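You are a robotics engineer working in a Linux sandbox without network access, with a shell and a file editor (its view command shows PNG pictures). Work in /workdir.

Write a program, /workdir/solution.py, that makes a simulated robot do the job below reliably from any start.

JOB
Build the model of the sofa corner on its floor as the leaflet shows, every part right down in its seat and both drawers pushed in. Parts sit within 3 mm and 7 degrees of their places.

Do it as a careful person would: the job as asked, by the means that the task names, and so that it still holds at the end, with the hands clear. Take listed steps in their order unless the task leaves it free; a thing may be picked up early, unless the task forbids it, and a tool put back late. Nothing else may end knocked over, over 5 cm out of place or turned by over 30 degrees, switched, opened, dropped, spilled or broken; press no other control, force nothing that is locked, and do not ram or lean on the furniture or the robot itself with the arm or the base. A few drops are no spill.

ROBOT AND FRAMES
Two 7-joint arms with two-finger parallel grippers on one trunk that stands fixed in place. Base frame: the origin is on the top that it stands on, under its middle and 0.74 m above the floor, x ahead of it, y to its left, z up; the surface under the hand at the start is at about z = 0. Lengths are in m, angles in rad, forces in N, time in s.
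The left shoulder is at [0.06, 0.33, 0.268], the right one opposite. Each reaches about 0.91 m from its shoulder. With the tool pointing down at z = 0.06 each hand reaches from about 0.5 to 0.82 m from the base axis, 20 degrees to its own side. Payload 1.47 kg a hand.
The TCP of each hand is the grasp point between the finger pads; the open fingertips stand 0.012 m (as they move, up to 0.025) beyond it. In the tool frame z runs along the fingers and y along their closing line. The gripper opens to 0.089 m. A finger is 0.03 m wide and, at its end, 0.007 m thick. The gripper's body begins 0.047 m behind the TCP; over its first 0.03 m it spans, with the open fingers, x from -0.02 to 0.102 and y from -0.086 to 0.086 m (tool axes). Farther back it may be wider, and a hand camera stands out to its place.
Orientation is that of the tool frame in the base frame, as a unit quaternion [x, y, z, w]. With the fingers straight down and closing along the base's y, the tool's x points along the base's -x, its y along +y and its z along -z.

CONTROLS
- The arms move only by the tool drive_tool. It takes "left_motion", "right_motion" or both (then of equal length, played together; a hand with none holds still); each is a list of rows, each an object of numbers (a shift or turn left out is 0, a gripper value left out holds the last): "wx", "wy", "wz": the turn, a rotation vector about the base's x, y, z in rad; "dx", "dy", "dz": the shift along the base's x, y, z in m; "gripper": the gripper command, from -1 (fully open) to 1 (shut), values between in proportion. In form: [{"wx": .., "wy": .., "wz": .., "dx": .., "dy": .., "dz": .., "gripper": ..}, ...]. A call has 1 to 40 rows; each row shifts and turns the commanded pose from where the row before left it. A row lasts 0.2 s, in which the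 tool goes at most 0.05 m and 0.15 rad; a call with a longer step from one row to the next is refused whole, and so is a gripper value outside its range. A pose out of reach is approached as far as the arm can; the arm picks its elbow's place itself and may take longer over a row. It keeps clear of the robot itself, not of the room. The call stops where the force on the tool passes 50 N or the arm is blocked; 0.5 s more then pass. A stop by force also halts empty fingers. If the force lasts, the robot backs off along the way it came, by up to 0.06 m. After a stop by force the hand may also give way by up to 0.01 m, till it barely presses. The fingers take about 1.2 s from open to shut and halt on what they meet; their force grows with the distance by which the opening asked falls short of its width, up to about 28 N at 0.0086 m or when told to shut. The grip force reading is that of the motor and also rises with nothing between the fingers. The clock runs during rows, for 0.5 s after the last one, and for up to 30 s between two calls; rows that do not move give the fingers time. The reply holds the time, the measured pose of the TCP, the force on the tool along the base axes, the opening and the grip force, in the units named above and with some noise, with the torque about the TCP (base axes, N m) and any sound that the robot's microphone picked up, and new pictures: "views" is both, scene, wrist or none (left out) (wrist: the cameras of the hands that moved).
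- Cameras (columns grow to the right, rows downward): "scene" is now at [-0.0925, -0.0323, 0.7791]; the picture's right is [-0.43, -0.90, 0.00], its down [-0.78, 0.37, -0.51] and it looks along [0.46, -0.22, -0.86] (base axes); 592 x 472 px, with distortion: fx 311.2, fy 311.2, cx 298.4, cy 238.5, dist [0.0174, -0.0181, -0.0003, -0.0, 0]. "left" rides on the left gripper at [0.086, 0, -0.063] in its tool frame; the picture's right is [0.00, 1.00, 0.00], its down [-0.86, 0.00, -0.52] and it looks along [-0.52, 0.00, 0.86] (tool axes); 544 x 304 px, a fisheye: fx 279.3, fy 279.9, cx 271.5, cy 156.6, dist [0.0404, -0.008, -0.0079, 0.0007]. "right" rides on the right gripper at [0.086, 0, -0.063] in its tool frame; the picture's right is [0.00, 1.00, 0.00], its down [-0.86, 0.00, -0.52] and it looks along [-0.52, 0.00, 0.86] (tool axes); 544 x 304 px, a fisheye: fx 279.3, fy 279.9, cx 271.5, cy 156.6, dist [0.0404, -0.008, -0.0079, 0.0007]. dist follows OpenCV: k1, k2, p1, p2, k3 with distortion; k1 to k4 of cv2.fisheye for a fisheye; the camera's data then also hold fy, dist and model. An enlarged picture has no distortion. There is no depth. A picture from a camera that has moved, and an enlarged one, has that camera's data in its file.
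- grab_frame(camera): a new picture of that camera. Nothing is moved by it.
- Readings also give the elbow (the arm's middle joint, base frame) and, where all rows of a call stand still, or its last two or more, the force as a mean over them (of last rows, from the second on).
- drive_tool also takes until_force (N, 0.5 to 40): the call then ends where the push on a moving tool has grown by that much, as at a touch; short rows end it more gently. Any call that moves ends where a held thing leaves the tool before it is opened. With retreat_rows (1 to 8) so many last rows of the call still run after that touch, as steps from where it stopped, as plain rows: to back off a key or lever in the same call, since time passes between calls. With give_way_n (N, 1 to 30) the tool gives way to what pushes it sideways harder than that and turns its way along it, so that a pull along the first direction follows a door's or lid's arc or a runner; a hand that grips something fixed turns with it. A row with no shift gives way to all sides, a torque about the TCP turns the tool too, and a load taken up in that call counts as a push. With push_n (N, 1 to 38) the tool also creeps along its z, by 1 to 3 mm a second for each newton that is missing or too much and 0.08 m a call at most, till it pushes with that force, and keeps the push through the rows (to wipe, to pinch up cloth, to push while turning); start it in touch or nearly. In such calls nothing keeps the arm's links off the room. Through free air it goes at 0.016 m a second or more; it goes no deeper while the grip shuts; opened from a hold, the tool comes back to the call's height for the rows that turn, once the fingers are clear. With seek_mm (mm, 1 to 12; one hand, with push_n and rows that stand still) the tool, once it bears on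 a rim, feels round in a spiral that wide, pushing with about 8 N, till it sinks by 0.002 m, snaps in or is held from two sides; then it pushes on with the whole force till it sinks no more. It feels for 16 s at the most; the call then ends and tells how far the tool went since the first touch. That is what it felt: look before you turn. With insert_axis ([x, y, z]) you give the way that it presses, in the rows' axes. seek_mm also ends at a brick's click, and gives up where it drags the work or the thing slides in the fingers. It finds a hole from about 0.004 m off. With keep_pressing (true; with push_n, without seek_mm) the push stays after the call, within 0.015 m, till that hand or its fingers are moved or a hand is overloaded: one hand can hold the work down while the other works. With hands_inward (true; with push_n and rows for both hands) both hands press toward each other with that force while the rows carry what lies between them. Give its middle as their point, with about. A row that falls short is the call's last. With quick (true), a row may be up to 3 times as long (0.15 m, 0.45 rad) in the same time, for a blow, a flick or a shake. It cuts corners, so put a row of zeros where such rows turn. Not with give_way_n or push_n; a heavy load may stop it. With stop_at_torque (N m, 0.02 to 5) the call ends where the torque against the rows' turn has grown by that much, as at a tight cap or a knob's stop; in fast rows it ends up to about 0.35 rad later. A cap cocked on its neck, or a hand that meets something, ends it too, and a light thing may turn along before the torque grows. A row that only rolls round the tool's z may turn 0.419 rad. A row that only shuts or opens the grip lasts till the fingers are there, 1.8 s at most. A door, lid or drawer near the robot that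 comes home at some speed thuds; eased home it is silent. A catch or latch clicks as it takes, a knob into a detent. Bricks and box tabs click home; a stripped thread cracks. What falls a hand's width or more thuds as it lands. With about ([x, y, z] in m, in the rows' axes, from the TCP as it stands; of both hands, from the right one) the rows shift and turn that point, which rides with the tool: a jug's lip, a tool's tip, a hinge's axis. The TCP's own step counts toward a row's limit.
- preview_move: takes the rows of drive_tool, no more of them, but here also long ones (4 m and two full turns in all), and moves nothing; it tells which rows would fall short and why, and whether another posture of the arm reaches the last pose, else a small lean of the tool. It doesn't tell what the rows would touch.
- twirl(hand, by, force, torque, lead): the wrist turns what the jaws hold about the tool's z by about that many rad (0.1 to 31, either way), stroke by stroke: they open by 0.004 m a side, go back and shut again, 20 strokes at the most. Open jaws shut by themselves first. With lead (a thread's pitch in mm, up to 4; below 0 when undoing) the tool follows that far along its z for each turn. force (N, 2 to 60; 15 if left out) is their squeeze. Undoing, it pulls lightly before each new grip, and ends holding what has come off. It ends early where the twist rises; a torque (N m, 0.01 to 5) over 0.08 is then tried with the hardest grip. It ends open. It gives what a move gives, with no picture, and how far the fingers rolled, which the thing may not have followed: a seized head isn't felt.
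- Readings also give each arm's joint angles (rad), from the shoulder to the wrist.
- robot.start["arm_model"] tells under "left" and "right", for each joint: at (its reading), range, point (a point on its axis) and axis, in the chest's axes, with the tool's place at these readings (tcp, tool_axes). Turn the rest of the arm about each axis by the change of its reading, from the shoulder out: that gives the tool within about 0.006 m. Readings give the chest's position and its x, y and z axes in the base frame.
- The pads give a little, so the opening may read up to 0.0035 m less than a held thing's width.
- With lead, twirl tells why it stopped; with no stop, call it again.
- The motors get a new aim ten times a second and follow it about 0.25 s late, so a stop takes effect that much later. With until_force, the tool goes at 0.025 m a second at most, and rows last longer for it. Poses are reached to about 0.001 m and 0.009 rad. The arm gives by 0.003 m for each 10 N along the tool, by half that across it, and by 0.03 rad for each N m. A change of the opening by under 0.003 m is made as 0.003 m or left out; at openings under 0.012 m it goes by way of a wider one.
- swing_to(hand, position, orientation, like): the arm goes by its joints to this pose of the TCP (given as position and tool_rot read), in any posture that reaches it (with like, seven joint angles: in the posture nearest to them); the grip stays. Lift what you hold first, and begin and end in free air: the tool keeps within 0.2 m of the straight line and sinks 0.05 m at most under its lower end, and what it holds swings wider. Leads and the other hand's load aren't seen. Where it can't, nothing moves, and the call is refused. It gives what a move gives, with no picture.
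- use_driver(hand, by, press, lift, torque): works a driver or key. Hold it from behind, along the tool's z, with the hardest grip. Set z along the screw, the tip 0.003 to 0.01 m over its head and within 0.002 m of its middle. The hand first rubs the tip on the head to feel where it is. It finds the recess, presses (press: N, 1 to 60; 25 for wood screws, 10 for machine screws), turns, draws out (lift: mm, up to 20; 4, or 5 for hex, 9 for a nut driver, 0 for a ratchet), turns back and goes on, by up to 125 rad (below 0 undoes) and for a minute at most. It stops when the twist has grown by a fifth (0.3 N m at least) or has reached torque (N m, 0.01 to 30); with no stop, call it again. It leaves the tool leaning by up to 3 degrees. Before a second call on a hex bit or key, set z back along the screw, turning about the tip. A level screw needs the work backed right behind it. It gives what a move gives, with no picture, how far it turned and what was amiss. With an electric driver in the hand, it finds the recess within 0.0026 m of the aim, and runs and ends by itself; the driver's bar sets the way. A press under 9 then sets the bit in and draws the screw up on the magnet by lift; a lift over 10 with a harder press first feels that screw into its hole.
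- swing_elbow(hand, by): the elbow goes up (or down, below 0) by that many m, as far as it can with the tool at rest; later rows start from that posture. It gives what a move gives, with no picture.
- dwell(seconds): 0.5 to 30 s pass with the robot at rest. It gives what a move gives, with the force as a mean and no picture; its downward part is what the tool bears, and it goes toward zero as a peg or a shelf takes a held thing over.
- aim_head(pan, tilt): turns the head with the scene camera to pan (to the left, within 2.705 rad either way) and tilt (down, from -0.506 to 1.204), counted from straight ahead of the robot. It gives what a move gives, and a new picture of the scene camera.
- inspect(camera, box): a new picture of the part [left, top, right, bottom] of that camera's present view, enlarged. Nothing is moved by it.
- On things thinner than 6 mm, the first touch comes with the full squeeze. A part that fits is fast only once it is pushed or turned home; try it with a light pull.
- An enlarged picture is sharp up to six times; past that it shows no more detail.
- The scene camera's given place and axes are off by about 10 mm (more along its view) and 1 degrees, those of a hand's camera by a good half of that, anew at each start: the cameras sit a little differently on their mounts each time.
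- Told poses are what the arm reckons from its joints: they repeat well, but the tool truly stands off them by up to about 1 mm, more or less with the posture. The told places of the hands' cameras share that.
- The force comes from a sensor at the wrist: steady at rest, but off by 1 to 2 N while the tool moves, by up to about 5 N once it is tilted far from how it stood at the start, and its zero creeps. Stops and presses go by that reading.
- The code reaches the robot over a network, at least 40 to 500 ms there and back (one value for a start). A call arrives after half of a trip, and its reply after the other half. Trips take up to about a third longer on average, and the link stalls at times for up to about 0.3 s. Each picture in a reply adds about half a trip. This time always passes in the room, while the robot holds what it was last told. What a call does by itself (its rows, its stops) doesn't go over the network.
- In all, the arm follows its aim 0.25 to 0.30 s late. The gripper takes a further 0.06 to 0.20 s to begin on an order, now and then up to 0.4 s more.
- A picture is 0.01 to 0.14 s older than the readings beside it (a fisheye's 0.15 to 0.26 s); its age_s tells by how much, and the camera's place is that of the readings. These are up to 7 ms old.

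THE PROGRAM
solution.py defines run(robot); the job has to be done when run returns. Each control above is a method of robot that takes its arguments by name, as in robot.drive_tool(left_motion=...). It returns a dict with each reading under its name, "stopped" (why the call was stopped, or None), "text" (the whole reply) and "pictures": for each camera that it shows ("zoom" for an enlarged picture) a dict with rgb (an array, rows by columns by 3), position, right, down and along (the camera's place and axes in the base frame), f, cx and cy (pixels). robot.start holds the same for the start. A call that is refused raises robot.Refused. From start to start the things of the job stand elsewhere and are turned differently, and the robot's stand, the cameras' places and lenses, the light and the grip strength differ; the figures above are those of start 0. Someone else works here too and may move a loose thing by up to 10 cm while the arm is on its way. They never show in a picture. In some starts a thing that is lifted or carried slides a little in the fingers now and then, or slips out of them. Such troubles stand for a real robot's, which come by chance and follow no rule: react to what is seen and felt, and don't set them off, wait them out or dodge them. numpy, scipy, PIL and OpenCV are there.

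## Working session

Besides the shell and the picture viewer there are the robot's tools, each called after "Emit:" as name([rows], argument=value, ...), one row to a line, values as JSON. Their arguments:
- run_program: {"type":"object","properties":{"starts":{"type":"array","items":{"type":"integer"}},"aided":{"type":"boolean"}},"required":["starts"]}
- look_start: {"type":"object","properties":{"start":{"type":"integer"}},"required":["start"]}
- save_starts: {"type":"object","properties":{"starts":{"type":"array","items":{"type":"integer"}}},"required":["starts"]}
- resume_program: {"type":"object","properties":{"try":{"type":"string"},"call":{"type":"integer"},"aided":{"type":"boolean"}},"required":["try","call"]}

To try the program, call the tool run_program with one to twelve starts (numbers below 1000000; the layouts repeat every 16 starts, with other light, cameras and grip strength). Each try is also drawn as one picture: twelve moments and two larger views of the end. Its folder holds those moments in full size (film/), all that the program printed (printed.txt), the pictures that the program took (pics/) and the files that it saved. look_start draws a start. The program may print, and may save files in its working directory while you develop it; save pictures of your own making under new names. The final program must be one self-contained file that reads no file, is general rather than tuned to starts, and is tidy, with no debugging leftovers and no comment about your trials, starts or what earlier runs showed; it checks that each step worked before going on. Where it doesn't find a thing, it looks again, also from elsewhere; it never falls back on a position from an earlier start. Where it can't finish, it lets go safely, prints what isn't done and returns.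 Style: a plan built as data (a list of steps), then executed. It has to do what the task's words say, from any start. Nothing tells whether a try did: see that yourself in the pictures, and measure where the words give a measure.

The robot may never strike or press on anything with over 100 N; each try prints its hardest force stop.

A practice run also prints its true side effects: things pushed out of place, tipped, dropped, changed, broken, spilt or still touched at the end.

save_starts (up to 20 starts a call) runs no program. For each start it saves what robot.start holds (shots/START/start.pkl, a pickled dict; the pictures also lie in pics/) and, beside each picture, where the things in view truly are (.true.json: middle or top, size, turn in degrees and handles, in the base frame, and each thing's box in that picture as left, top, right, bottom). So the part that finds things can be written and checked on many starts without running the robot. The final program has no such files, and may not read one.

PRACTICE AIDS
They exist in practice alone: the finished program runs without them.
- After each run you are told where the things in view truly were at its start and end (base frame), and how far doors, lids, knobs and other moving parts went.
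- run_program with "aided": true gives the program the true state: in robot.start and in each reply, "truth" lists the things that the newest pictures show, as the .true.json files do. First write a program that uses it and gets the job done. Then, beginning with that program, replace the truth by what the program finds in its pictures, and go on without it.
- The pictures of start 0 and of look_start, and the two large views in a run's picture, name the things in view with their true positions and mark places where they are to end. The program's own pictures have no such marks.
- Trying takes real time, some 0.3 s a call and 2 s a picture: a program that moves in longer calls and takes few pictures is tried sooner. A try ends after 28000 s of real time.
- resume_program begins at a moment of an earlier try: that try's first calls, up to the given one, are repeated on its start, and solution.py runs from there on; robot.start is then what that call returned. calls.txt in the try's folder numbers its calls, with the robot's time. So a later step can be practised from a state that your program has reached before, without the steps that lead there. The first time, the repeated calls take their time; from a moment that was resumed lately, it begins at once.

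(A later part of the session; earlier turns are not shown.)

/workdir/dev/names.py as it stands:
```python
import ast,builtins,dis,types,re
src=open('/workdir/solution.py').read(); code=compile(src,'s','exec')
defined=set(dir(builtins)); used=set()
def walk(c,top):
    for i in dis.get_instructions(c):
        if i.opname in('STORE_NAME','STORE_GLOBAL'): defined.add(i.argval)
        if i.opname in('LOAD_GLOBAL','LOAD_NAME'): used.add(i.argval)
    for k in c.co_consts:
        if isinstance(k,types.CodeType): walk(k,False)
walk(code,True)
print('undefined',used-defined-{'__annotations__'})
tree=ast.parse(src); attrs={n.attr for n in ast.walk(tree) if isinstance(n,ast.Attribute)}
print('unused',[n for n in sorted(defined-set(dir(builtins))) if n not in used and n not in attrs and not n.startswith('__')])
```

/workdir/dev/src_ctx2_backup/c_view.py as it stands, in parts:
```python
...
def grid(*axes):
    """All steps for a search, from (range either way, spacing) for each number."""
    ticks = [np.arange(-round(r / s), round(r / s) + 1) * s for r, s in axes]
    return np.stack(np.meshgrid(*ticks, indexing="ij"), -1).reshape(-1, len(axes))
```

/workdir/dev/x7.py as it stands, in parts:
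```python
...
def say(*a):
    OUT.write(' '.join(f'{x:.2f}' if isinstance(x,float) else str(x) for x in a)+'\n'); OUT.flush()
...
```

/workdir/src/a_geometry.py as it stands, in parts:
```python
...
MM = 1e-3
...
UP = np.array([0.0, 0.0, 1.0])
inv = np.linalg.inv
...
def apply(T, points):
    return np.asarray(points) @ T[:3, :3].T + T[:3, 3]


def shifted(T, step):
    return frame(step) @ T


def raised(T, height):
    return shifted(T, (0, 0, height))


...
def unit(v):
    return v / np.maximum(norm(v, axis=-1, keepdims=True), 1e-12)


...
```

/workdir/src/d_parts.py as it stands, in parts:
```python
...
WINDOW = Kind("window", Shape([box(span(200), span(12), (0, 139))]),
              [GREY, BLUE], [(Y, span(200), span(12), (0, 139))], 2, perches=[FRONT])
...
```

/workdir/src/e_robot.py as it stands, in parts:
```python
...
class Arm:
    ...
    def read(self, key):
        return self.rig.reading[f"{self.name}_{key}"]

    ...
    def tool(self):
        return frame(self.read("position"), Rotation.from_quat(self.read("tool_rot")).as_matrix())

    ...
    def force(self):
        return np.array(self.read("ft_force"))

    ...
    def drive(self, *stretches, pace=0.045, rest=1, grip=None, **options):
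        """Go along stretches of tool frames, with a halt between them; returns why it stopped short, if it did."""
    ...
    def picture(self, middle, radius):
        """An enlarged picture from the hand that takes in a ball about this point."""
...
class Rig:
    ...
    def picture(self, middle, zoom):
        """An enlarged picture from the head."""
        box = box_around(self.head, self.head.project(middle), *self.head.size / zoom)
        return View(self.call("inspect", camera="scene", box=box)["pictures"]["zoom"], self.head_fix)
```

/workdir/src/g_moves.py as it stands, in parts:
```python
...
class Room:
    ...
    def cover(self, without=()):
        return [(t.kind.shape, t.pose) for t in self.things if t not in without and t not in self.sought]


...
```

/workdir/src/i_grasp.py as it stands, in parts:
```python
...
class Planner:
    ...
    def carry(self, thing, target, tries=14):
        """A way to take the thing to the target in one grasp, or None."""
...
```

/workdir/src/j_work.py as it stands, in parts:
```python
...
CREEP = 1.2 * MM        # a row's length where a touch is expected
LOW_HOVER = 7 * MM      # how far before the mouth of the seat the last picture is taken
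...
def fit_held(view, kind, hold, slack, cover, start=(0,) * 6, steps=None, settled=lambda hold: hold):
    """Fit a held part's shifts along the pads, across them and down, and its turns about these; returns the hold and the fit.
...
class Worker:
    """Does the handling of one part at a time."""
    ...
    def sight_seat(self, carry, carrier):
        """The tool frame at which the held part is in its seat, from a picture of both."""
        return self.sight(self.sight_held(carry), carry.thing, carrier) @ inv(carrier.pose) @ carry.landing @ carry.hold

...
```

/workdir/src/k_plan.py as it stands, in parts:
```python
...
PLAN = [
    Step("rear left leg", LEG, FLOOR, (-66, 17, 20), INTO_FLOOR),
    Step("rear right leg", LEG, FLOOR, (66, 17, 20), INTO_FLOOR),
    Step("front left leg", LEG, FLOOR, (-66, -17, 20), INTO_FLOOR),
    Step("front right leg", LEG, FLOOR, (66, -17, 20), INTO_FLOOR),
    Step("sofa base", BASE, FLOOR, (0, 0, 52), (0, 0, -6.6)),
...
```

```bash
cd /workdir; cat src/k_plan.py
```

```text
# ---------------------------------------------------------------------------
# The plan, in the leaflet's order
# ---------------------------------------------------------------------------

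@dataclass(eq=False)
class Step:
    name: str
    kind: Kind
    carrier: Kind           # the part that holds the seat
    seat: tuple             # where the part's origin ends, in the carrier's frame (mm)
    travel: tuple           # its way from the mouth of the seat to the end (mm)


INTO_FLOOR, ONTO_PINS = (0, 0, -10), (0, 0, -7.8)
PLAN = [
    Step("rear left leg", LEG, FLOOR, (-66, 17, 20), INTO_FLOOR),
    Step("rear right leg", LEG, FLOOR, (66, 17, 20), INTO_FLOOR),
    Step("front left leg", LEG, FLOOR, (-66, -17, 20), INTO_FLOOR),
    Step("front right leg", LEG, FLOOR, (66, -17, 20), INTO_FLOOR),
    Step("sofa base", BASE, FLOOR, (0, 0, 52), (0, 0, -6.6)),
    Step("left seat pad", PAD, BASE, (-32.7, -8.2, 16), ONTO_PINS),
    Step("right seat pad", PAD, BASE, (32.7, -8.2, 16), ONTO_PINS),
    Step("sofa back", BACK, BASE, (0, 21.2, 16), ONTO_PINS),
    Step("left armrest", ARMREST, BASE, (-75.2, -8.2, 16), ONTO_PINS),
    Step("right armrest", ARMREST, BASE, (75.2, -8.2, 16), ONTO_PINS),
    Step("left trestle", TRESTLE, FLOOR, (-32, -94, 20), INTO_FLOOR),
    Step("right trestle", TRESTLE, FLOOR, (32, -94, 20), INTO_FLOOR),
    Step("table top", TOP, FLOOR, (0, -94, 62), (0, 0, -8.6)),
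    Step("lamp stand", STAND, FLOOR, (-120, 22, 20), INTO_FLOOR),
    Step("lampshade", SHADE, STAND, (0, 0, 100), (0, 0, -12)),
    Step("sideboard", SIDEBOARD, FLOOR, (152, 26, 20), INTO_FLOOR),
    Step("vase", VASE, SIDEBOARD, (26, 0, 70.4), (0, 0, -7)),
    Step("left drawer", DRAWER, SIDEBOARD, (-24, -8.2, 46.6), (0, 35.8, 0)),
    Step("right drawer", DRAWER, SIDEBOARD, (24, -8.2, 46.6), (0, 35.8, 0)),
    Step("window", WINDOW, FLOOR, (0, 66, 20), INTO_FLOOR),
]

ATTEMPTS = 26           # looks and carries for one step
WATCHFUL = 6            # in so many of them, other loose parts are also checked on the way


class Unfinished(Exception):
    """A step can't be done."""


class Builder:
    """Works through the plan."""

    def __init__(self, robot):
        self.rig = Rig(robot)
        self.room = Room(self.rig)
        self.mover = Mover(self.rig, self.room)
        self.surveyor = Surveyor(self.rig, self.room, self.mover)
        self.planner = Planner(self.room, self.mover)
        self.worker = Worker(self.room, self.mover)
        self.done = {}          # for each step that is done, the part in its seat
        self.attempts = collections.Counter()
        self.handled = False    # whether a part has been handled since the model was last looked over
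        self.shaken = False     # whether something may have knocked the model since then

    def get_ready(self):
        self.surveyor.find_floor()
        self.surveyor.calibrate_hands()
        self.surveyor.calibrate_head()
        self.surveyor.find_leaflet()
        self.surveyor.survey()

    @property
    def undone(self):
        return [step for step in PLAN if step.name not in self.done]

    def target(self, step):
        carrier = self.room.of(step.carrier)[0].pose
        return Target(carrier @ frame(np.array(step.seat) * MM), step.kind.turns, carrier[:3, :3] @ np.array(step.travel) * MM)

    def open_steps(self, kind):
        """The steps not yet done for parts of this kind whose seats are there to be filled."""
        return [step for step in self.undone if step.kind is kind
                and (step.carrier is FLOOR or any(thing.seated for thing in self.room.of(step.carrier)))]

    def fetch(self, carry, watchful):
        """Pick a part up and bring it to just before its landing."""
        self.worker.approach(carry)
        for thing in self.surveyor.absent([self.surveyor.hand_view(carry.arm)]) if watchful else ():
            raise Lost(thing, "has been moved")
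        self.worker.pick(carry)
        self.worker.bring(carry)

    def advance(self, step, watchful):
        """Take a part to the seat, or make it easier to take there."""
        if not self.room.loose(step.kind):
            self.surveyor.take_stock()
        parts, target = self.room.loose(step.kind), self.target(step)
        if not parts:
            raise Unfinished(f"no {step.kind.name} is to be seen")
        for thing in parts:
            if thing.doubt:
                self.surveyor.settle_doubt(thing)
        self.handled = True
        carry = self.planner.choose(parts, target)
        say(carry and carry.purpose, carry and describe(carry), "to", carry and carry.landing[:3, 3] * 1e3, carry and carry.landing[2, :3])
        if not carry:
            self.planner.begin(bold=True)
            raise Lost(parts[0], "can't be taken as it was seen")
        if carry.purpose == "shove":
            self.worker.approach(carry)
            self.worker.shove(carry)
            self.room.sought.append(carry.thing)
            return
        self.fetch(carry, watchful)
        if carry.purpose == "seat":
            self.worker.seat(carry, self.room.of(step.carrier)[0], target.entry)
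            self.note_seated(carry.thing)
        else:
            self.worker.set_down(carry, carry.landing, carry.release)

    def note_seated(self, thing):
        """Count the step as done in whose seat the thing stands, if there is one."""
        for step in self.open_steps(thing.kind):
            pose = in_place(thing, self.target(step))
            if pose is not None:
                thing.pose, thing.seated, self.done[step.name] = pose, True, thing

    def recover(self, lost):
        """Find a part again, in a seat near where it was lost or elsewhere."""
        seats = [self.target(step) for step in self.open_steps(lost.kind)]
        self.surveyor.look_again(lost, min(seats, key=lambda seat: norm(seat.pose[:3, 3] - lost.pose[:3, 3]), default=None))
        for thing in self.room.loose(lost.kind):
            self.note_seated(thing)

    def review(self):
        """Look the model over, and take the parts that seem to have left their seats off the list of what is done."""
        gone = self.surveyor.unseated()
        self.handled = self.shaken = False
        for step in reversed(PLAN):
            if self.done.get(step.name) in gone:
                print(f"{step.name}: it needs a closer look.")
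                self.done[step.name].seated = False
                self.room.sought.append(self.done.pop(step.name))

    def attempt(self, step):
        """Do the next thing that is needed for this step."""
        self.attempts[step.name] += 1
        if self.attempts[step.name] > ATTEMPTS:
            raise Unfinished(f"the {step.name} could not be put in its seat")
        mark(self, step)
        try:
            self.worker.free_hand()
            if self.room.sought:
                self.recover(self.room.sought[-1])
            elif self.shaken and self.done:
                self.review()
            else:
                self.advance(step, self.attempts[step.name] <= WATCHFUL)
        except Trouble as trouble:
            print(f"{step.name}: {trouble}.")
            say("TROUBLE", trouble)
            self.planner.failures += trouble.blame
            self.shaken |= isinstance(trouble, Disturbed)
            if isinstance(trouble, Lost):
                self.shaken |= self.room.floor.lies_under(trouble.thing.middle, 0.1)
                self.room.sought.append(trouble.thing)

    def build(self):
        """Work on the first step that isn't done, till a last look bears out that all are."""
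        self.get_ready()
        while self.undone:
            step = self.undone[0]
            self.planner.begin()
            if step.kind in self.surveyor.missing():
                self.room.sought.append(Thing(step.kind, self.target(step).pose))
            while self.undone[:1] == [step]:
                self.attempt(step)
            if self.handled and not self.undone:
                self.review()

    def withdraw(self):
        """Put down what is held, and take both hands away from the work."""
        for action in (self.worker.free_hand, self.mover.park_both):
            try:
                action()
            except Trouble as trouble:
                print(f"While withdrawing: {trouble}.")


def run(robot):
    builder = Builder(robot)
    ROOM[0] = builder.room
    try:
        builder.build()
    except (Trouble, Unfinished) as trouble:
        print(f"Stopped: {trouble}.")
    builder.withdraw()
    finish(builder)
    undone = ", ".join(step.name for step in builder.undone)
    print(f"Not done: {undone}." if undone else "The model is built.")
```

```bash
cd /workdir; cat src/e_robot.py
```

```text
# ---------------------------------------------------------------------------
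# The robot: arms, cameras and head
# ---------------------------------------------------------------------------

ROW_KEYS = ("dx", "dy", "dz", "wx", "wy", "wz")
CAMERA_PLACE = (0.086, 0.0, -0.063)
PARK_BEARING = 2.0
TRUNK = [capsule((0, 0, -0.05), (0, 0, 0.08), 0.052), block((-120, 66), (-26, 26), (40, 130), 5),
         capsule((0, 0, 0.1), (-0.135, 0, 0.6), 0.04)]


class Trouble(Exception):
    """Something went otherwise than planned. blame lists the stances, as (arm, tool frame), at which it did."""

    def __init__(self, what, blame=()):
        super().__init__(what)
        self.blame = list(blame)


class Refusal(Trouble):
    """The robot would not carry out a call."""


class Disturbed(Trouble):
    """What is built may have been moved."""


class Lost(Trouble):
    """A part is not where it was thought to be."""

    def __init__(self, thing, how, blame=()):
        super().__init__(f"the {thing.kind.name} {how}", blame)
        self.thing = thing


def step_between(a, b):
    return np.r_[b[:3, 3] - a[:3, 3], turn_of(b @ inv(a))]


def stepped(T, step):
    return frame(T[:3, 3] + step[:3], Rotation.from_rotvec(step[3:]).as_matrix() @ T[:3, :3])


def as_rows(frames):
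    return [dict(zip(ROW_KEYS, map(float, step_between(a, b)))) for a, b in zip(frames, frames[1:])]


def paced(frames, pace):
    """Frames along the same way, spaced so that no row is longer than pace."""
    steps = np.array([step_between(a, b) for a, b in zip(frames, frames[1:])])
    rows = np.maximum(norm(steps[:, :3], axis=1) / pace, norm(steps[:, 3:], axis=1) / 0.13)
    marks = np.r_[0, np.cumsum(rows + 1e-9)]
    places = np.interp(np.linspace(0, marks[-1], int(np.ceil(marks[-1])) + 1), marks, np.arange(len(marks)))
    index = np.minimum(places.astype(int), len(steps) - 1)
    return [stepped(frames[i], (place - i) * steps[i]) for i, place in zip(index, places)]


def box_around(view, pixel, width, height):
    """A box of pixels about this one that lies within the picture."""
    half = np.minimum(np.array([width, height]) / 2, view.size / 2)
    middle = np.clip(pixel, half, view.size - half)
    return [int(round(v)) for v in (*(middle - half), *(middle + half))]


class Arm:
    """One arm with its hand and camera. aim is the tool frame that it was last told."""

    def __init__(self, rig, name):
        start = rig.robot.start
        self.rig, self.name = rig, name
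        self.chain = Chain(start["arm_model"][name], frame(start["chest position"], np.array(start["chest axes"]).T))
        self.parking = self.chain.poised(np.sign(self.chain.foot[1]) * PARK_BEARING)
        self.parked = False
        self.aim = self.tool
        self.lens = View(start["pictures"][name])
        self.mount = frame(CAMERA_PLACE, (inv(self.tool) @ self.lens.told)[:3, :3])
        self.fix, self.table_tint = np.eye(4), None
        self.offsets = []
        self.centres = [0.0]    # where on the closing line the camera has seen the middles of gripped parts

    def read(self, key):
        return self.rig.reading[f"{self.name}_{key}"]

    @property
    def tool(self):
        return frame(self.read("position"), Rotation.from_quat(self.read("tool_rot")).as_matrix())

    @property
    def q(self):
        return np.array(self.read("joint angles"))

    @property
    def gap(self):
        return self.read("finger_gap")

    @property
    def force(self):
        return np.array(self.read("ft_force"))

    def play(self, rows, **options):
        """Run rows; returns why they were stopped, if they were."""
        self.parked = False
        stopped = self.rig.call("drive_tool", **{f"{self.name}_motion": rows}, **options)["stopped"]
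        for row in rows:
            self.aim = stepped(self.aim, np.array([row.get(key, 0.0) for key in ROW_KEYS]))
        lag = step_between(self.aim, self.tool)
        astray = stopped or "push_n" in options or norm(lag[:3]) > 3 * MM or norm(lag[3:]) > 0.03
        self.aim = stepped(self.aim, lag * (1.0 if astray else 0.2))
        return stopped

    def drive(self, *stretches, pace=0.045, rest=1, grip=None, **options):
        """Go along stretches of tool frames, with a halt between them; returns why it stopped short, if it did."""
        rows, at = [], self.aim
        for stretch in stretches:
            frames = paced([at, *np.reshape(stretch, (-1, 4, 4))], pace)
            if np.abs(frames[-1] - at).max() > 1e-4:
                rows += [{}] * bool(rows) + as_rows(frames)
            at = frames[-1]
        rows += [{}] * max(rest, not rows)
        if grip is not None:
            rows[0] = {**rows[0], "gripper": float(np.clip(1 - 2 * grip / OPEN, -1, 1))}
        for first in range(0, len(rows), 40):
            stopped = self.play(rows[first:first + 40], **options)
            if stopped:
                return stopped
        return None

    def set_gap(self, gap):
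        self.play([{"gripper": float(np.clip(1 - 2 * gap / OPEN, -1, 1))}])

    def can_follow(self, frames):
        """Whether the robot itself finds this way open."""
        reply = self.rig.call("preview_move", **{f"{self.name}_motion": as_rows([self.aim, *frames])})
        if "fall short" in reply["text"]: say("preview", reply["text"][:400].replace("\n", "|"))
        return "fall short" not in reply["text"]

    def swing(self, posture, splits=2):
        """Go to a posture by the joints, in shorter swings where the robot finds no way for a long one."""
        T = self.chain.forward(posture)[0][0]
        self.parked = False
        try:
            stopped = self.rig.call("swing_to", hand=self.name, position=T[:3, 3].tolist(), like=posture.tolist(),
                                    orientation=Rotation.from_matrix(T[:3, :3]).as_quat().tolist())["stopped"]
        except Refusal:
            if not splits:
                raise
            self.swing(self.chain.poised((self.q[0] + posture[0]) / 2 * self.chain.sense, (self.q[6] + posture[6]) / 2), splits - 1)
            return self.swing(posture, splits - 1)
        self.aim = self.tool
        if stopped:
            raise Trouble(f"the {self.name} arm was stopped: {stopped}")

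    def camera(self, tool):
        return tool @ self.mount @ self.fix

    def picture(self, middle, radius):
        """An enlarged picture from the hand that takes in a ball about this point."""
        local = apply(inv(self.camera(self.tool)), middle)
        width = np.clip(2 * self.lens.focal[0] * radius / norm(local), self.lens.size[0] / 6, self.lens.size[0] / 1.5)
        box = box_around(self.lens, self.lens.pixel(local), width, 40)
        picture = self.rig.call("inspect", camera=self.name, box=box)["pictures"]["zoom"]
        self.offsets.append(picture["position"] - apply(self.tool, CAMERA_PLACE))
        view = View({**picture, "position": picture["position"] - np.mean(self.offsets, 0)}, self.fix)
        view.tool = view.told @ inv(self.mount)
        view.cover = [(Shape([box_with_margin(r) for r in finger_ranges(self.gap)]), view.tool)]
        view.bounds[1, 1] = np.clip(view.centre[1] + 0.68 * view.focal[1], 0, view.size[1] - 1)     # the hand's body lies beyond
        return view

    def wide_picture(self):
        return self.picture(apply(self.camera(self.tool), (0, 0, 0.4)), 1.0)


def box_with_margin(ranges):
    x, y, z = np.array(ranges, float)
    return box(x + (-1, 1), y + (-0.3, 0.3), z + (-1, 0))


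class Rig:
    """The robot and its newest readings."""

    def __init__(self, robot):
        self.robot, self.reading = robot, robot.start
        self.arms = [Arm(self, "left"), Arm(self, "right")]
        self.head = View(robot.start["pictures"]["scene"])
        self.head_fix, self.table_tint = np.eye(4), None

    def call(self, control, **arguments):
        try:
            reply = getattr(self.robot, control)(**arguments)
        except self.robot.Refused as refusal:
            raise Refusal(f"{control} was refused: {refusal}") from refusal
        if "left_position" in reply:
            self.reading = reply
        return reply

    def other(self, arm):
        return self.arms[arm is self.arms[0]]

    def turn_head(self, pan, tilt):
        self.head = View(self.call("aim_head", pan=pan, tilt=tilt)["pictures"]["scene"], self.head_fix)
        return self.head

    def picture(self, middle, zoom):
        """An enlarged picture from the head."""
        box = box_around(self.head, self.head.project(middle), *self.head.size / zoom)
        return View(self.call("inspect", camera="scene", box=box)["pictures"]["zoom"], self.head_fix)
```

```bash
cd /workdir; cat src/d_parts.py; cat dev/x14.py dev/x13.py; cat dev/build.py
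```

```text
# ---------------------------------------------------------------------------
# The kit (mm). Each part has its origin in the middle of its underside,
# x to the right and y to the back as it stands in the model.
# ---------------------------------------------------------------------------

X, Y, Z = range(3)
ROUND = 0

# Colours as they differ from the table's: log red/green, log green/blue, log brightness.
BEECH, YELLOW, BRASS = (0.08, 0.10, -0.15), (0.03, 0.80, 0.0), (0.11, 0.44, -0.2)
GREY, BLUE, DARK, BLACK = (-0.07, -0.14, 0.1), (-0.2, -0.3, 0.1), (-0.05, -0.22, -0.9), (0.0, -0.07, -1.3)
GREEN, TEAL, BROWN = (-0.32, -0.06, 0.0), (-0.45, -0.16, -0.6), (0.11, -0.05, -0.55)


@dataclass(eq=False)
class Kind:
    name: str
    shape: Shape
    colours: tuple = ()
    grips: tuple = ()       # (closing axis, x, y and z range of what the pads can bear on)
    turns: int = 1          # in how many ways it can be turned on the spot and look the same
    falls: tuple = ()       # the sides that it readily comes to lie on
    perches: tuple = ()     # other sides that it can stand on
    mirrors: bool = False   # its sides mirror the table, so only upper faces show its colour
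    seated_shape: Shape = None      # what shows of it in its seat, if not all

    def __post_init__(self):
        self.seated_shape = self.seated_shape or self.shape
        self.blocks = np.array([block(*np.c_[s.corners.min(0), s.corners.max(0)] / MM) for s in self.shape.solids])
        self.bulk = block(*np.c_[self.shape.low, self.shape.high] / MM)[None]
        self.rests = [np.eye(4)] + [self.lying_on(side) for side in (*self.falls, *self.perches)]

    def lying_on(self, side):
        """Its pose on the table, with that side down and its middle over the origin."""
        planes = ConvexHull(self.shape.corners).equations
        nearness = planes[:, :3] @ side / -(planes[:, :3] @ self.shape.middle + planes[:, 3])
        down = unit(planes[nearness > nearness.max() * (1 - 1e-6), :3].mean(0))
        T = frame(turn=Rotation.align_vectors([-UP], [down])[0].as_matrix())
        return shifted(T, -np.r_[apply(T, self.shape.middle)[:2], apply(T, self.shape.corners)[:, 2].min()])


@dataclass(eq=False)
class Thing:
    kind: Kind
    pose: np.ndarray
    seated: bool = False
    doubt: bool = False     # its sides were not clearly told apart
    fallen: bool = False    # it may have come to lie on any of them

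    @property
    def middle(self):
        return apply(self.pose, self.kind.shape.middle)

    @property
    def corners(self):
        return apply(self.pose, self.kind.shape.corners)

    @property
    def blocks(self):
        return carried(self.pose, self.kind.blocks)

    @property
    def top(self):
        """The height of its upper face, pins left out."""
        return apply(self.pose, self.kind.shape.solids[0].corners)[:, 2].max()

    def lies_under(self, point, margin=5 * MM):
        shape, local = self.kind.shape, apply(inv(self.pose), point)
        return (np.abs(local - shape.middle) < (shape.high - shape.low) / 2 + margin)[:2].all()

    @property
    def coloured(self):
        """For each solid, the corners of what shows the part's colour."""
        clouds = [apply(self.pose, solid.corners) for solid in self.kind.shape.solids]
        return [c[c[:, 2] > c[:, 2].max() - 1 * MM] for c in clouds] if self.kind.mirrors else clouds


def cushion(name, size, axes, holes, **more):
    flat = [span(length - 6, middle) for length, middle in zip(size, (0, 0, size[2] / 2))]
    whole = [span(size[0]), span(size[1]), (0, size[2])]
    grips = [(axis, *flat[:axis], whole[axis], *flat[axis + 1:]) for axis in axes]
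    return Kind(name, Shape([box(*whole, rounded=4)], holes), [YELLOW], grips, **more)


def pin(x, y, foot, top, radius=3.0):
    return turned([(foot, radius), (top - 2, radius), (top, radius - 1.3)], x, y, 16)


def sockets(*places):
    return [circle(x, y, 0, 3.4, 12)[::-1] for x, y in places]


def on_front(outline):
    """An outline drawn on a level face, stood up so that it faces the front."""
    return np.array(outline)[:, [0, 2, 1]]


FRONT, REAR, LEFT, RIGHT, HEAD = (0, -1, 0), (0, 1, 0), (-1, 0, 0), (1, 0, 0), (0, 0, 1)
BASE_PINS = [(s * x, y) for s in BOTH for x, y in ((14.7, -8.2), (50.7, -8.2), (75.2, -19.2), (75.2, 2.8), (55, 21.2))]
BUTTONS = [on_front(circle(6.43 * k, z, -7.35, 1.95, 8)) for k in range(-9, 10, 2) for z in (24.9, 38.9)]

FLOOR = Kind("floor", Shape(
    [box((-150, 210), (-140, 80), (0, 30), outlined=False)],
    [circle(66 * i, 17 * j, 30, 4.45, 16) for i in BOTH for j in BOTH]
    + [rectangle(32 * i, -94, 30, 12.65, 48.6) for i in BOTH]
    + [rectangle(0, 66, 30, 200.9, 12.75), rectangle(152, 26, 30, 100.8, 40.7), circle(-120, 22, 30, 16.3)]))
LANDMARKS = Shape(FLOOR.shape.solids, FLOOR.shape.holes, [rectangle(30, -30, 30, 360, 220), rectangle(-1.4, -50, 30.4, 187, 164.2)])
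LEG = Kind("leg", Shape([turned([(0, 3.2), (1, 4.15), (10.6, 4.15)]), turned([(10.6, 4.3), (22.2, 6.5), (32.1, 6.5)]),
                         pin(0, 0, 32.1, 39, 3.5)]),
           [BEECH], [(X, span(13), span(4), (22.2, 32.1)), (Z, span(6), span(6), (0, 39))], ROUND, falls=[FRONT])
BASE = Kind("base", Shape([box(span(167.8), span(57.8), (0, 16), rounded=3)] + [pin(x, y, 16, 23.8) for x, y in BASE_PINS],
                          sockets(*itertools.product((-66, 66), (-17, 17)))),
            [YELLOW], [(Y, span(162), span(57.8), (2.5, 13.5))], perches=[HEAD, LEFT, RIGHT])
PAD = cushion("pad", (63.8, 40.8, 13.9), (X, Y), sockets((-18, 0), (18, 0)), turns=2, falls=[HEAD], perches=[FRONT, REAR])
BACK = cushion("back", (167.8, 14.7, 50), (Y, Z), BUTTONS + sockets((-55, 0), (55, 0)),
               falls=[FRONT, REAR], perches=[LEFT, RIGHT])
ARMREST = cushion("armrest", (16.9, 40.8, 32.2), (X, Y, Z), sockets((0, -11), (0, 11)),
                  turns=2, falls=[RIGHT], perches=[FRONT, REAR, HEAD])
TRESTLE = Kind("trestle", Shape([box(span(12), span(48), (0, 12.5)), box(span(12), span(48), (34, 41.4)), pin(0, 0, 41.4, 50)]
                                + [box(span(12), span(4.9, 21.55 * s), (12.5, 34)) for s in BOTH]),
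               [GREY], [(Y, span(12), span(48), (0, 41.4)), (X, span(12), span(48), (34, 41.4))], 2,
               falls=[RIGHT], perches=[FRONT], mirrors=True)
TOP = Kind("table top", Shape([box(span(103.7), span(53.6), (0, 8.5))]),
           [GREEN], [(Y, span(103.7), span(53.6), (0, 8.5))], 2)
STAND = Kind("lamp stand", Shape([turned([(0, 14.2), (2, 15.75), (11.9, 15.75)], creases=True), turned([(82, 5.9), (100, 5.9)], creases=True),
                                  turned([(11.9, 11), (64, 6)], outlined=False), turned([(64, 6), (82, 4.5)], outlined=False),
                                  pin(0, 0, 100, 112)]),
             [BRASS], [(X, span(11.8), span(4), (82, 100)), (X, span(31.5), span(4), (2, 11.9))], ROUND, falls=[FRONT])
SHADE = Kind("lampshade", Shape([turned([(0, 18), (27, 17.1)], creases=True)], sockets((0, 0))),
             [GREY], [(X, span(35.5), span(4), (0, 27)), (Z, span(24), span(24), (0, 27))], ROUND, falls=[FRONT, HEAD])
SIDEBOARD = Kind("sideboard", Shape([Solid(rectangle(0, 0, 0, 97.4, 37.4) + rectangle(0, 0, 1.3, 100, 40) + rectangle(0, 0, 77.4, 100, 40))],
                                    [circle(26, 0, 77.4, 7.5)] + [on_front(rectangle(24 * s, 56.5, -20, 44, 21)) for s in BOTH]),
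                 [DARK, BLACK], [(Y, span(100), span(40), (0, 77.4)), (Z, span(100), span(40), (0, 77.4))],
                 falls=[FRONT, REAR], perches=[LEFT, RIGHT])
SIDEBOARD_TOP = Shape([box(span(100), span(40), (76.4, 77.4), outlined=False)], marks=[rectangle(0, 0, 77.4, 100, 40)])
VASE = Kind("vase", Shape([turned([(0, 6.7), (8.2, 6.7)]), turned([(8.2, 7), (13.6, 9.5), (23.8, 9.5), (30.5, 4.7)]),
                           turned([(30.5, 4.7), (36.8, 5.85)], creases=True)]),
            [TEAL], [(X, span(19), span(4), (13.6, 23.8)), (Z, span(8), span(8), (0, 36.8))], ROUND, falls=[FRONT])
KNOB = box(span(12), (-24, -11), (4.5, 15.3))
DRAWER = Kind("drawer", Shape([Solid([corner for y, less in ((-11, 0), (22, 0), (24, 4))
                                      for corner in on_front(rectangle(0, 9.85, y, 42.8 - less, 19.7 - less))]), KNOB]),
              [DARK], [(X, span(12), (-24, -11), (4.5, 15.3)), (X, span(42.8), (-11, 24), (0, 19.7)),
                       (Z, span(12), (-24, -11), (4.5, 15.3)), (Z, span(42.8), (-11, 24), (0, 19.7))],
              perches=[LEFT, RIGHT, REAR], seated_shape=Shape([KNOB]))
WINDOW = Kind("window", Shape([box(span(200), span(12), (0, 139))]),
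              [GREY, BLUE], [(Y, span(200), span(12), (0, 139))], 2, perches=[FRONT])
WINDOW.rests[0] = upright(0, 0, 6.5 * MM)

WINDOW_RACK = Kind("window rack", Shape([box(span(220), span(40), (0, 16))]), [BROWN], turns=2)
LEG_RACK = Kind("leg rack", Shape([box(span(160), span(40), (0, 16))], [circle(20 * k, 0, 16, 4.9, 12) for k in (-3, -1, 1, 3)]),
                [BROWN], turns=2)
LEAFLET = Kind("leaflet", Shape([Solid([(210 * s, y + t, z) for s in BOTH for y, z in ((0, 0), (151, 262)) for t in (0, 4)], False)]))
LEAFLET.blocks = np.vstack([carried(frame(turn=(-30 * DEG, 0, 0)), [block(span(432), (-6, 10), (0, 310))]),
                            [block(span(428), (-10, 175), (0, 12)), block(span(300), (80, 175), (0, 140))]])
PLAN[:]=[s for s in PLAN if s.kind in (SIDEBOARD,VASE,DRAWER)]
# do only the first COUNT undone steps, then stop
def build(b):
    b.get_ready()
    for _ in range(COUNT):
        if not b.undone: break
        step=b.undone[0]; b.planner.begin()
        while b.undone[:1]==[step]: b.attempt(step)
Builder.build=build
# usage: build.py [extra files or state pickles...]  -> solution.py = src/*.py + extras
import sys,glob,base64,zlib
txt=''.join(open(f).read() for f in sorted(glob.glob('/workdir/src/*.py')))
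for f in sys.argv[1:]:
    if f.endswith('.pkl'):
        import pickle,re,json
        n=int(re.search(r'start(\d+)',f).group(1)); s=pickle.load(open(f,'rb'))
        s['arm_model']=s.get('arm_model') or pickle.load(open(f'/workdir/shots/{n%16}/start.pkl','rb'))['arm_model']
        txt+='\n\nSTATE='+repr(base64.b64encode(zlib.compress(pickle.dumps(s))))+'\n'
        t=f.split('state_')[1][:-4]; print('call',[l.split()[0] for l in open(f.split('state_')[0]+'calls.txt') if l.split()[1]==t])
    elif '=' in f: txt+='\n'+f+'\n'
    else: txt+='\n\n'+open(f).read()
open('/workdir/solution.py','w').write(txt); print(len(txt.splitlines()),'lines')
```

```bash
cd /workdir; cat > dev/x15.py <<'EOF'
PLAN[:]=[s for s in PLAN if s.kind is WINDOW]
def peck(self,carry,carrier,depth):
    arm=carry.arm; goal=self.sight_seat(carry,carrier)
    sideways=unit(np.cross(UP,goal[:3,1])); across=np.cross(sideways,UP)
    say('axes',sideways,across)
    def low(T): return (apply(T@inv(carry.hold),[(-0.1,0,0),(0.1,0,0)])-apply(goal@inv(carry.hold),[(-0.1,0,0),(0.1,0,0)]))@np.c_[sideways,across,UP]*1e3
    def ft(): 
        B=np.c_[sideways,across,UP]; return arm.force@B, np.array(arm.read('ft_torque'))@B
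    for aside in np.array(TRIALS)*MM:
        aim=shifted(goal,aside@[sideways,across])
        arm.drive(raised(aim,depth+6*MM),raised(aim,depth+2.5*MM),pace=0.005,rest=2)
        f0,t0=ft(); e0=low(arm.tool)
        stopped=arm.drive(raised(aim,-1.5*MM),pace=CREEP,rest=0,until_force=FORCE)
        f1,t1=ft(); short=arm.tool[2,3]-goal[2,3]
        say('try',aside*1e3,'at',e0[:,:2].ravel(),'stop',bool(stopped),'short',short*1e3,'end',low(arm.tool).ravel(),'F',f1-f0,'T',t1-t0)
        arm.drive(raised(arm.aim,max(depth-short,0)+LOW_HOVER),pace=0.004,rest=2)
        view=arm.picture(carry.landing[:3,3],0.11)
        h,r=fit_held(view,WINDOW,carry.hold,(0.6,0.4,1,5,70,8),self.room.cover([carry.thing]),steps=grid((0,1),(0,1),(2*MM,1*MM),(0,1),(0.08,0.01),(0,1)))
        say('   held',r.x*1e3,r.spread*1e3,r.match)
    return _peck(self,carry,carrier,depth)
_peck=Worker.peck
Worker.peck=peck
EOF
python dev/build.py dev/x7.py dev/x15.py 'FORCE=4.0' 'TRIALS=[(0,0),(0.7,0),(-0.7,0),(0,0.7),(0,-0.7),(1.4,0),(0,0),(-1.4,0),(0,0),(0,1.4),(0,0),(0,-1.4),(0,0),(2.2,0),(0,0),(-2.2,0),(0,0)]'; python dev/names.py
```

```text
2765 lines
undefined {'STATE'}
unused ['run']
```

Emit:
run_program(starts=[58,68,64])

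```text
start 58: the program ran to its end; ended at 739 s after 412 calls; force stops 0; side effects: none; picture: runs/047_start58/film.png
truly, at the start (base frame, m): model sofa leg middle [0.063, -0.155, 0.02], turned 144.0 degrees; model sofa leg middle [0.151, -0.295, 0.006], turned 125.0 degrees; model sofa leg middle [0.421, 0.041, 0.02], turned 147.0 degrees; model sofa leg middle [0.108, 0.111, 0.02], turned 60.0 degrees; model sofa base middle [0.34, 0.08, 0.012], turned -92.0 degrees; model seat pad middle [0.445, 0.187, 0.007], turned -106.0 degrees; model armrest middle [0.347, 0.23, 0.016], turned 27.0 degrees; model seat pad middle [0.475, -0.251, 0.007], turned -67.0 degrees; model armrest middle [0.171, 0.205, 0.016], turned 137.0 degrees; model sofa back middle [0.479, 0.024, 0.025], turned 80.0 degrees; model table trestle middle [0.115, -0.404, 0.025], turned -94.0 degrees; model table trestle middle [0.194, -0.55, 0.025], turned -78.0 degrees; model table top middle [0.297, -0.508, 0.005], turned -97.0 degrees; model lamp stand middle [0.409, -0.779, 0.056], turned 57.0 degrees; model lampshade middle [0.141, -0.706, 0.014], turned 153.0 degrees; model sideboard middle [0.1, -0.571, 0.039], turned 70.0 degrees
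truly, at the end (base frame, m): model sofa leg middle [0.063, -0.155, 0.02], turned 144.0 degrees; model sofa leg middle [0.151, -0.295, 0.006], turned 125.0 degrees; model sofa leg middle [0.421, 0.041, 0.02], turned 147.0 degrees; model sofa leg middle [0.108, 0.111, 0.02], turned 60.0 degrees; model sofa base middle [0.34, 0.08, 0.012], turned -92.0 degrees; model seat pad middle [0.445, 0.187, 0.007], turned -106.0 degrees; model armrest middle [0.347, 0.23, 0.016], turned 27.0 degrees; model seat pad middle [0.475, -0.251, 0.007], turned -67.0 degrees; model armrest middle [0.171, 0.205, 0.016], turned 137.0 degrees; model sofa back middle [0.479, 0.024, 0.025], turned 80.0 degrees; model table trestle middle [0.115, -0.404, 0.025], turned -94.0 degrees; model table trestle middle [0.194, -0.55, 0.025], turned -78.0 degrees; model table top middle [0.297, -0.508, 0.005], turned -97.0 degrees; model lamp stand middle [0.409, -0.779, 0.056], turned 57.0 degrees; model lampshade middle [0.141, -0.706, 0.014], turned 153.0 degrees; model sideboard middle [0.1, -0.571, 0.039], turned 70.0 degrees
left 5 [0.28 0.71 0.2  0.34 0.29]
right 6 [0.17 0.53 0.39 0.27 0.2  0.2 ]
324 s
The model is built.

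start 68: the program ran to its end; ended at 391 s after 272 calls; force stops 0; side effects: none; picture: runs/047_start68/film.png
truly, at the start (base frame, m): model sofa leg middle [0.425, 0.297, 0.02], turned 161.0 degrees; model sofa leg middle [0.332, 0.465, 0.02], turned -76.0 degrees; model sofa leg middle [0.435, 0.361, 0.02], turned -34.0 degrees; model sofa leg middle [0.161, 0.322, 0.02], turned -122.0 degrees; model sofa base middle [0.318, 0.351, 0.012], turned -103.0 degrees; model seat pad middle [0.206, 0.516, 0.007], turned 77.0 degrees; model armrest middle [0.29, 0.507, 0.016], turned 122.0 degrees; model seat pad middle [0.133, 0.204, 0.007], turned -151.0 degrees; model armrest middle [0.473, 0.117, 0.016], turned 160.0 degrees; model sofa back middle [0.508, 0.452, 0.025], turned 88.0 degrees; model table trestle middle [0.153, -0.095, 0.025], turned -75.0 degrees; model table trestle middle [0.208, -0.25, 0.025], turned -94.0 degrees; model table top middle [0.069, -0.144, 0.005], turned 99.0 degrees; model lamp stand middle [0.234, -0.205, 0.056], turned -166.0 degrees; model lampshade middle [0.361, -0.447, 0.014], turned -4.0 degrees; model sideboard middle [0.477, -0.032, 0.039], turned 89.0 degrees
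truly, at the end (base frame, m): model sofa leg middle [0.425, 0.297, 0.02], turned 161.0 degrees; model sofa leg middle [0.332, 0.465, 0.02], turned -76.0 degrees; model sofa leg middle [0.435, 0.361, 0.02], turned -34.0 degrees; model sofa leg middle [0.161, 0.322, 0.02], turned -122.0 degrees; model sofa base middle [0.318, 0.351, 0.012], turned -103.0 degrees; model seat pad middle [0.206, 0.516, 0.007], turned 77.0 degrees; model armrest middle [0.29, 0.507, 0.016], turned 122.0 degrees; model seat pad middle [0.133, 0.204, 0.007], turned -151.0 degrees; model armrest middle [0.473, 0.117, 0.016], turned 160.0 degrees; model sofa back middle [0.508, 0.452, 0.025], turned 88.0 degrees; model table trestle middle [0.153, -0.095, 0.025], turned -75.0 degrees; model table trestle middle [0.208, -0.25, 0.025], turned -94.0 degrees; model table top middle [0.069, -0.144, 0.005], turned 99.0 degrees; model lamp stand middle [0.234, -0.205, 0.056], turned -166.0 degrees; model lampshade middle [0.361, -0.447, 0.014], turned -4.0 degrees; model sideboard middle [0.477, -0.032, 0.039], turned 89.0 degrees
right 6 [0.28 0.27 0.44 0.25 0.4  0.42]
left 4 [0.15 0.11 0.17 0.11]
216 s
The model is built.

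start 64: the program ran to its end; ended at 1058 s after 587 calls; force stops 0; side effects: none; picture: runs/047_start64/film.png
truly, at the start (base frame, m): model sofa leg middle [0.103, -0.178, 0.02], turned -41.0 degrees; model sofa leg middle [0.363, -0.011, 0.02], turned -155.0 degrees; model sofa leg middle [0.365, 0.296, 0.02], turned -65.0 degrees; model sofa leg middle [0.581, 0.06, 0.02], turned -95.0 degrees; model sofa base middle [0.294, 0.036, 0.012], turned -88.0 degrees; model seat pad middle [0.435, 0.094, 0.007], turned -94.0 degrees; model armrest middle [0.161, 0.176, 0.016], turned -69.0 degrees; model seat pad middle [0.44, 0.01, 0.007], turned -35.0 degrees; model armrest middle [0.265, 0.18, 0.016], turned -81.0 degrees; model sofa back middle [0.452, -0.23, 0.025], turned -90.0 degrees; model table trestle middle [0.134, -0.47, 0.025], turned -86.0 degrees; model table trestle middle [0.209, -0.496, 0.025], turned -58.0 degrees; model table top middle [0.13, -0.715, 0.005], turned -74.0 degrees; model lamp stand middle [0.374, -0.65, 0.056], turned 41.0 degrees; model lampshade middle [0.143, -0.549, 0.014], turned 105.0 degrees; model sideboard middle [0.328, -0.55, 0.039], turned 128.0 degrees
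truly, at the end (base frame, m): model sofa leg middle [0.103, -0.178, 0.02], turned -41.0 degrees; model sofa leg middle [0.363, -0.011, 0.02], turned -155.0 degrees; model sofa leg middle [0.365, 0.296, 0.02], turned -65.0 degrees; model sofa leg middle [0.581, 0.06, 0.02], turned -95.0 degrees; model sofa base middle [0.294, 0.036, 0.012], turned -88.0 degrees; model seat pad middle [0.435, 0.094, 0.007], turned -94.0 degrees; model armrest middle [0.161, 0.176, 0.016], turned -69.0 degrees; model seat pad middle [0.44, 0.01, 0.007], turned -35.0 degrees; model armrest middle [0.265, 0.18, 0.016], turned -81.0 degrees; model sofa back middle [0.452, -0.23, 0.025], turned -90.0 degrees; model table trestle middle [0.134, -0.47, 0.025], turned -86.0 degrees; model table trestle middle [0.209, -0.496, 0.025], turned -58.0 degrees; model table top middle [0.13, -0.715, 0.005], turned -74.0 degrees; model lamp stand middle [0.374, -0.65, 0.056], turned 41.0 degrees; model lampshade middle [0.143, -0.549, 0.014], turned 105.0 degrees; model sideboard middle [0.328, -0.55, 0.039], turned 128.0 degrees
left 5 [0.28 0.14 0.31 0.22 0.15]
right 6 [0.36 0.51 0.21 0.29 0.16 0.32]
window: the window has shifted in the fingers.
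window: it needs a closer look.
466 s
The model is built.
```

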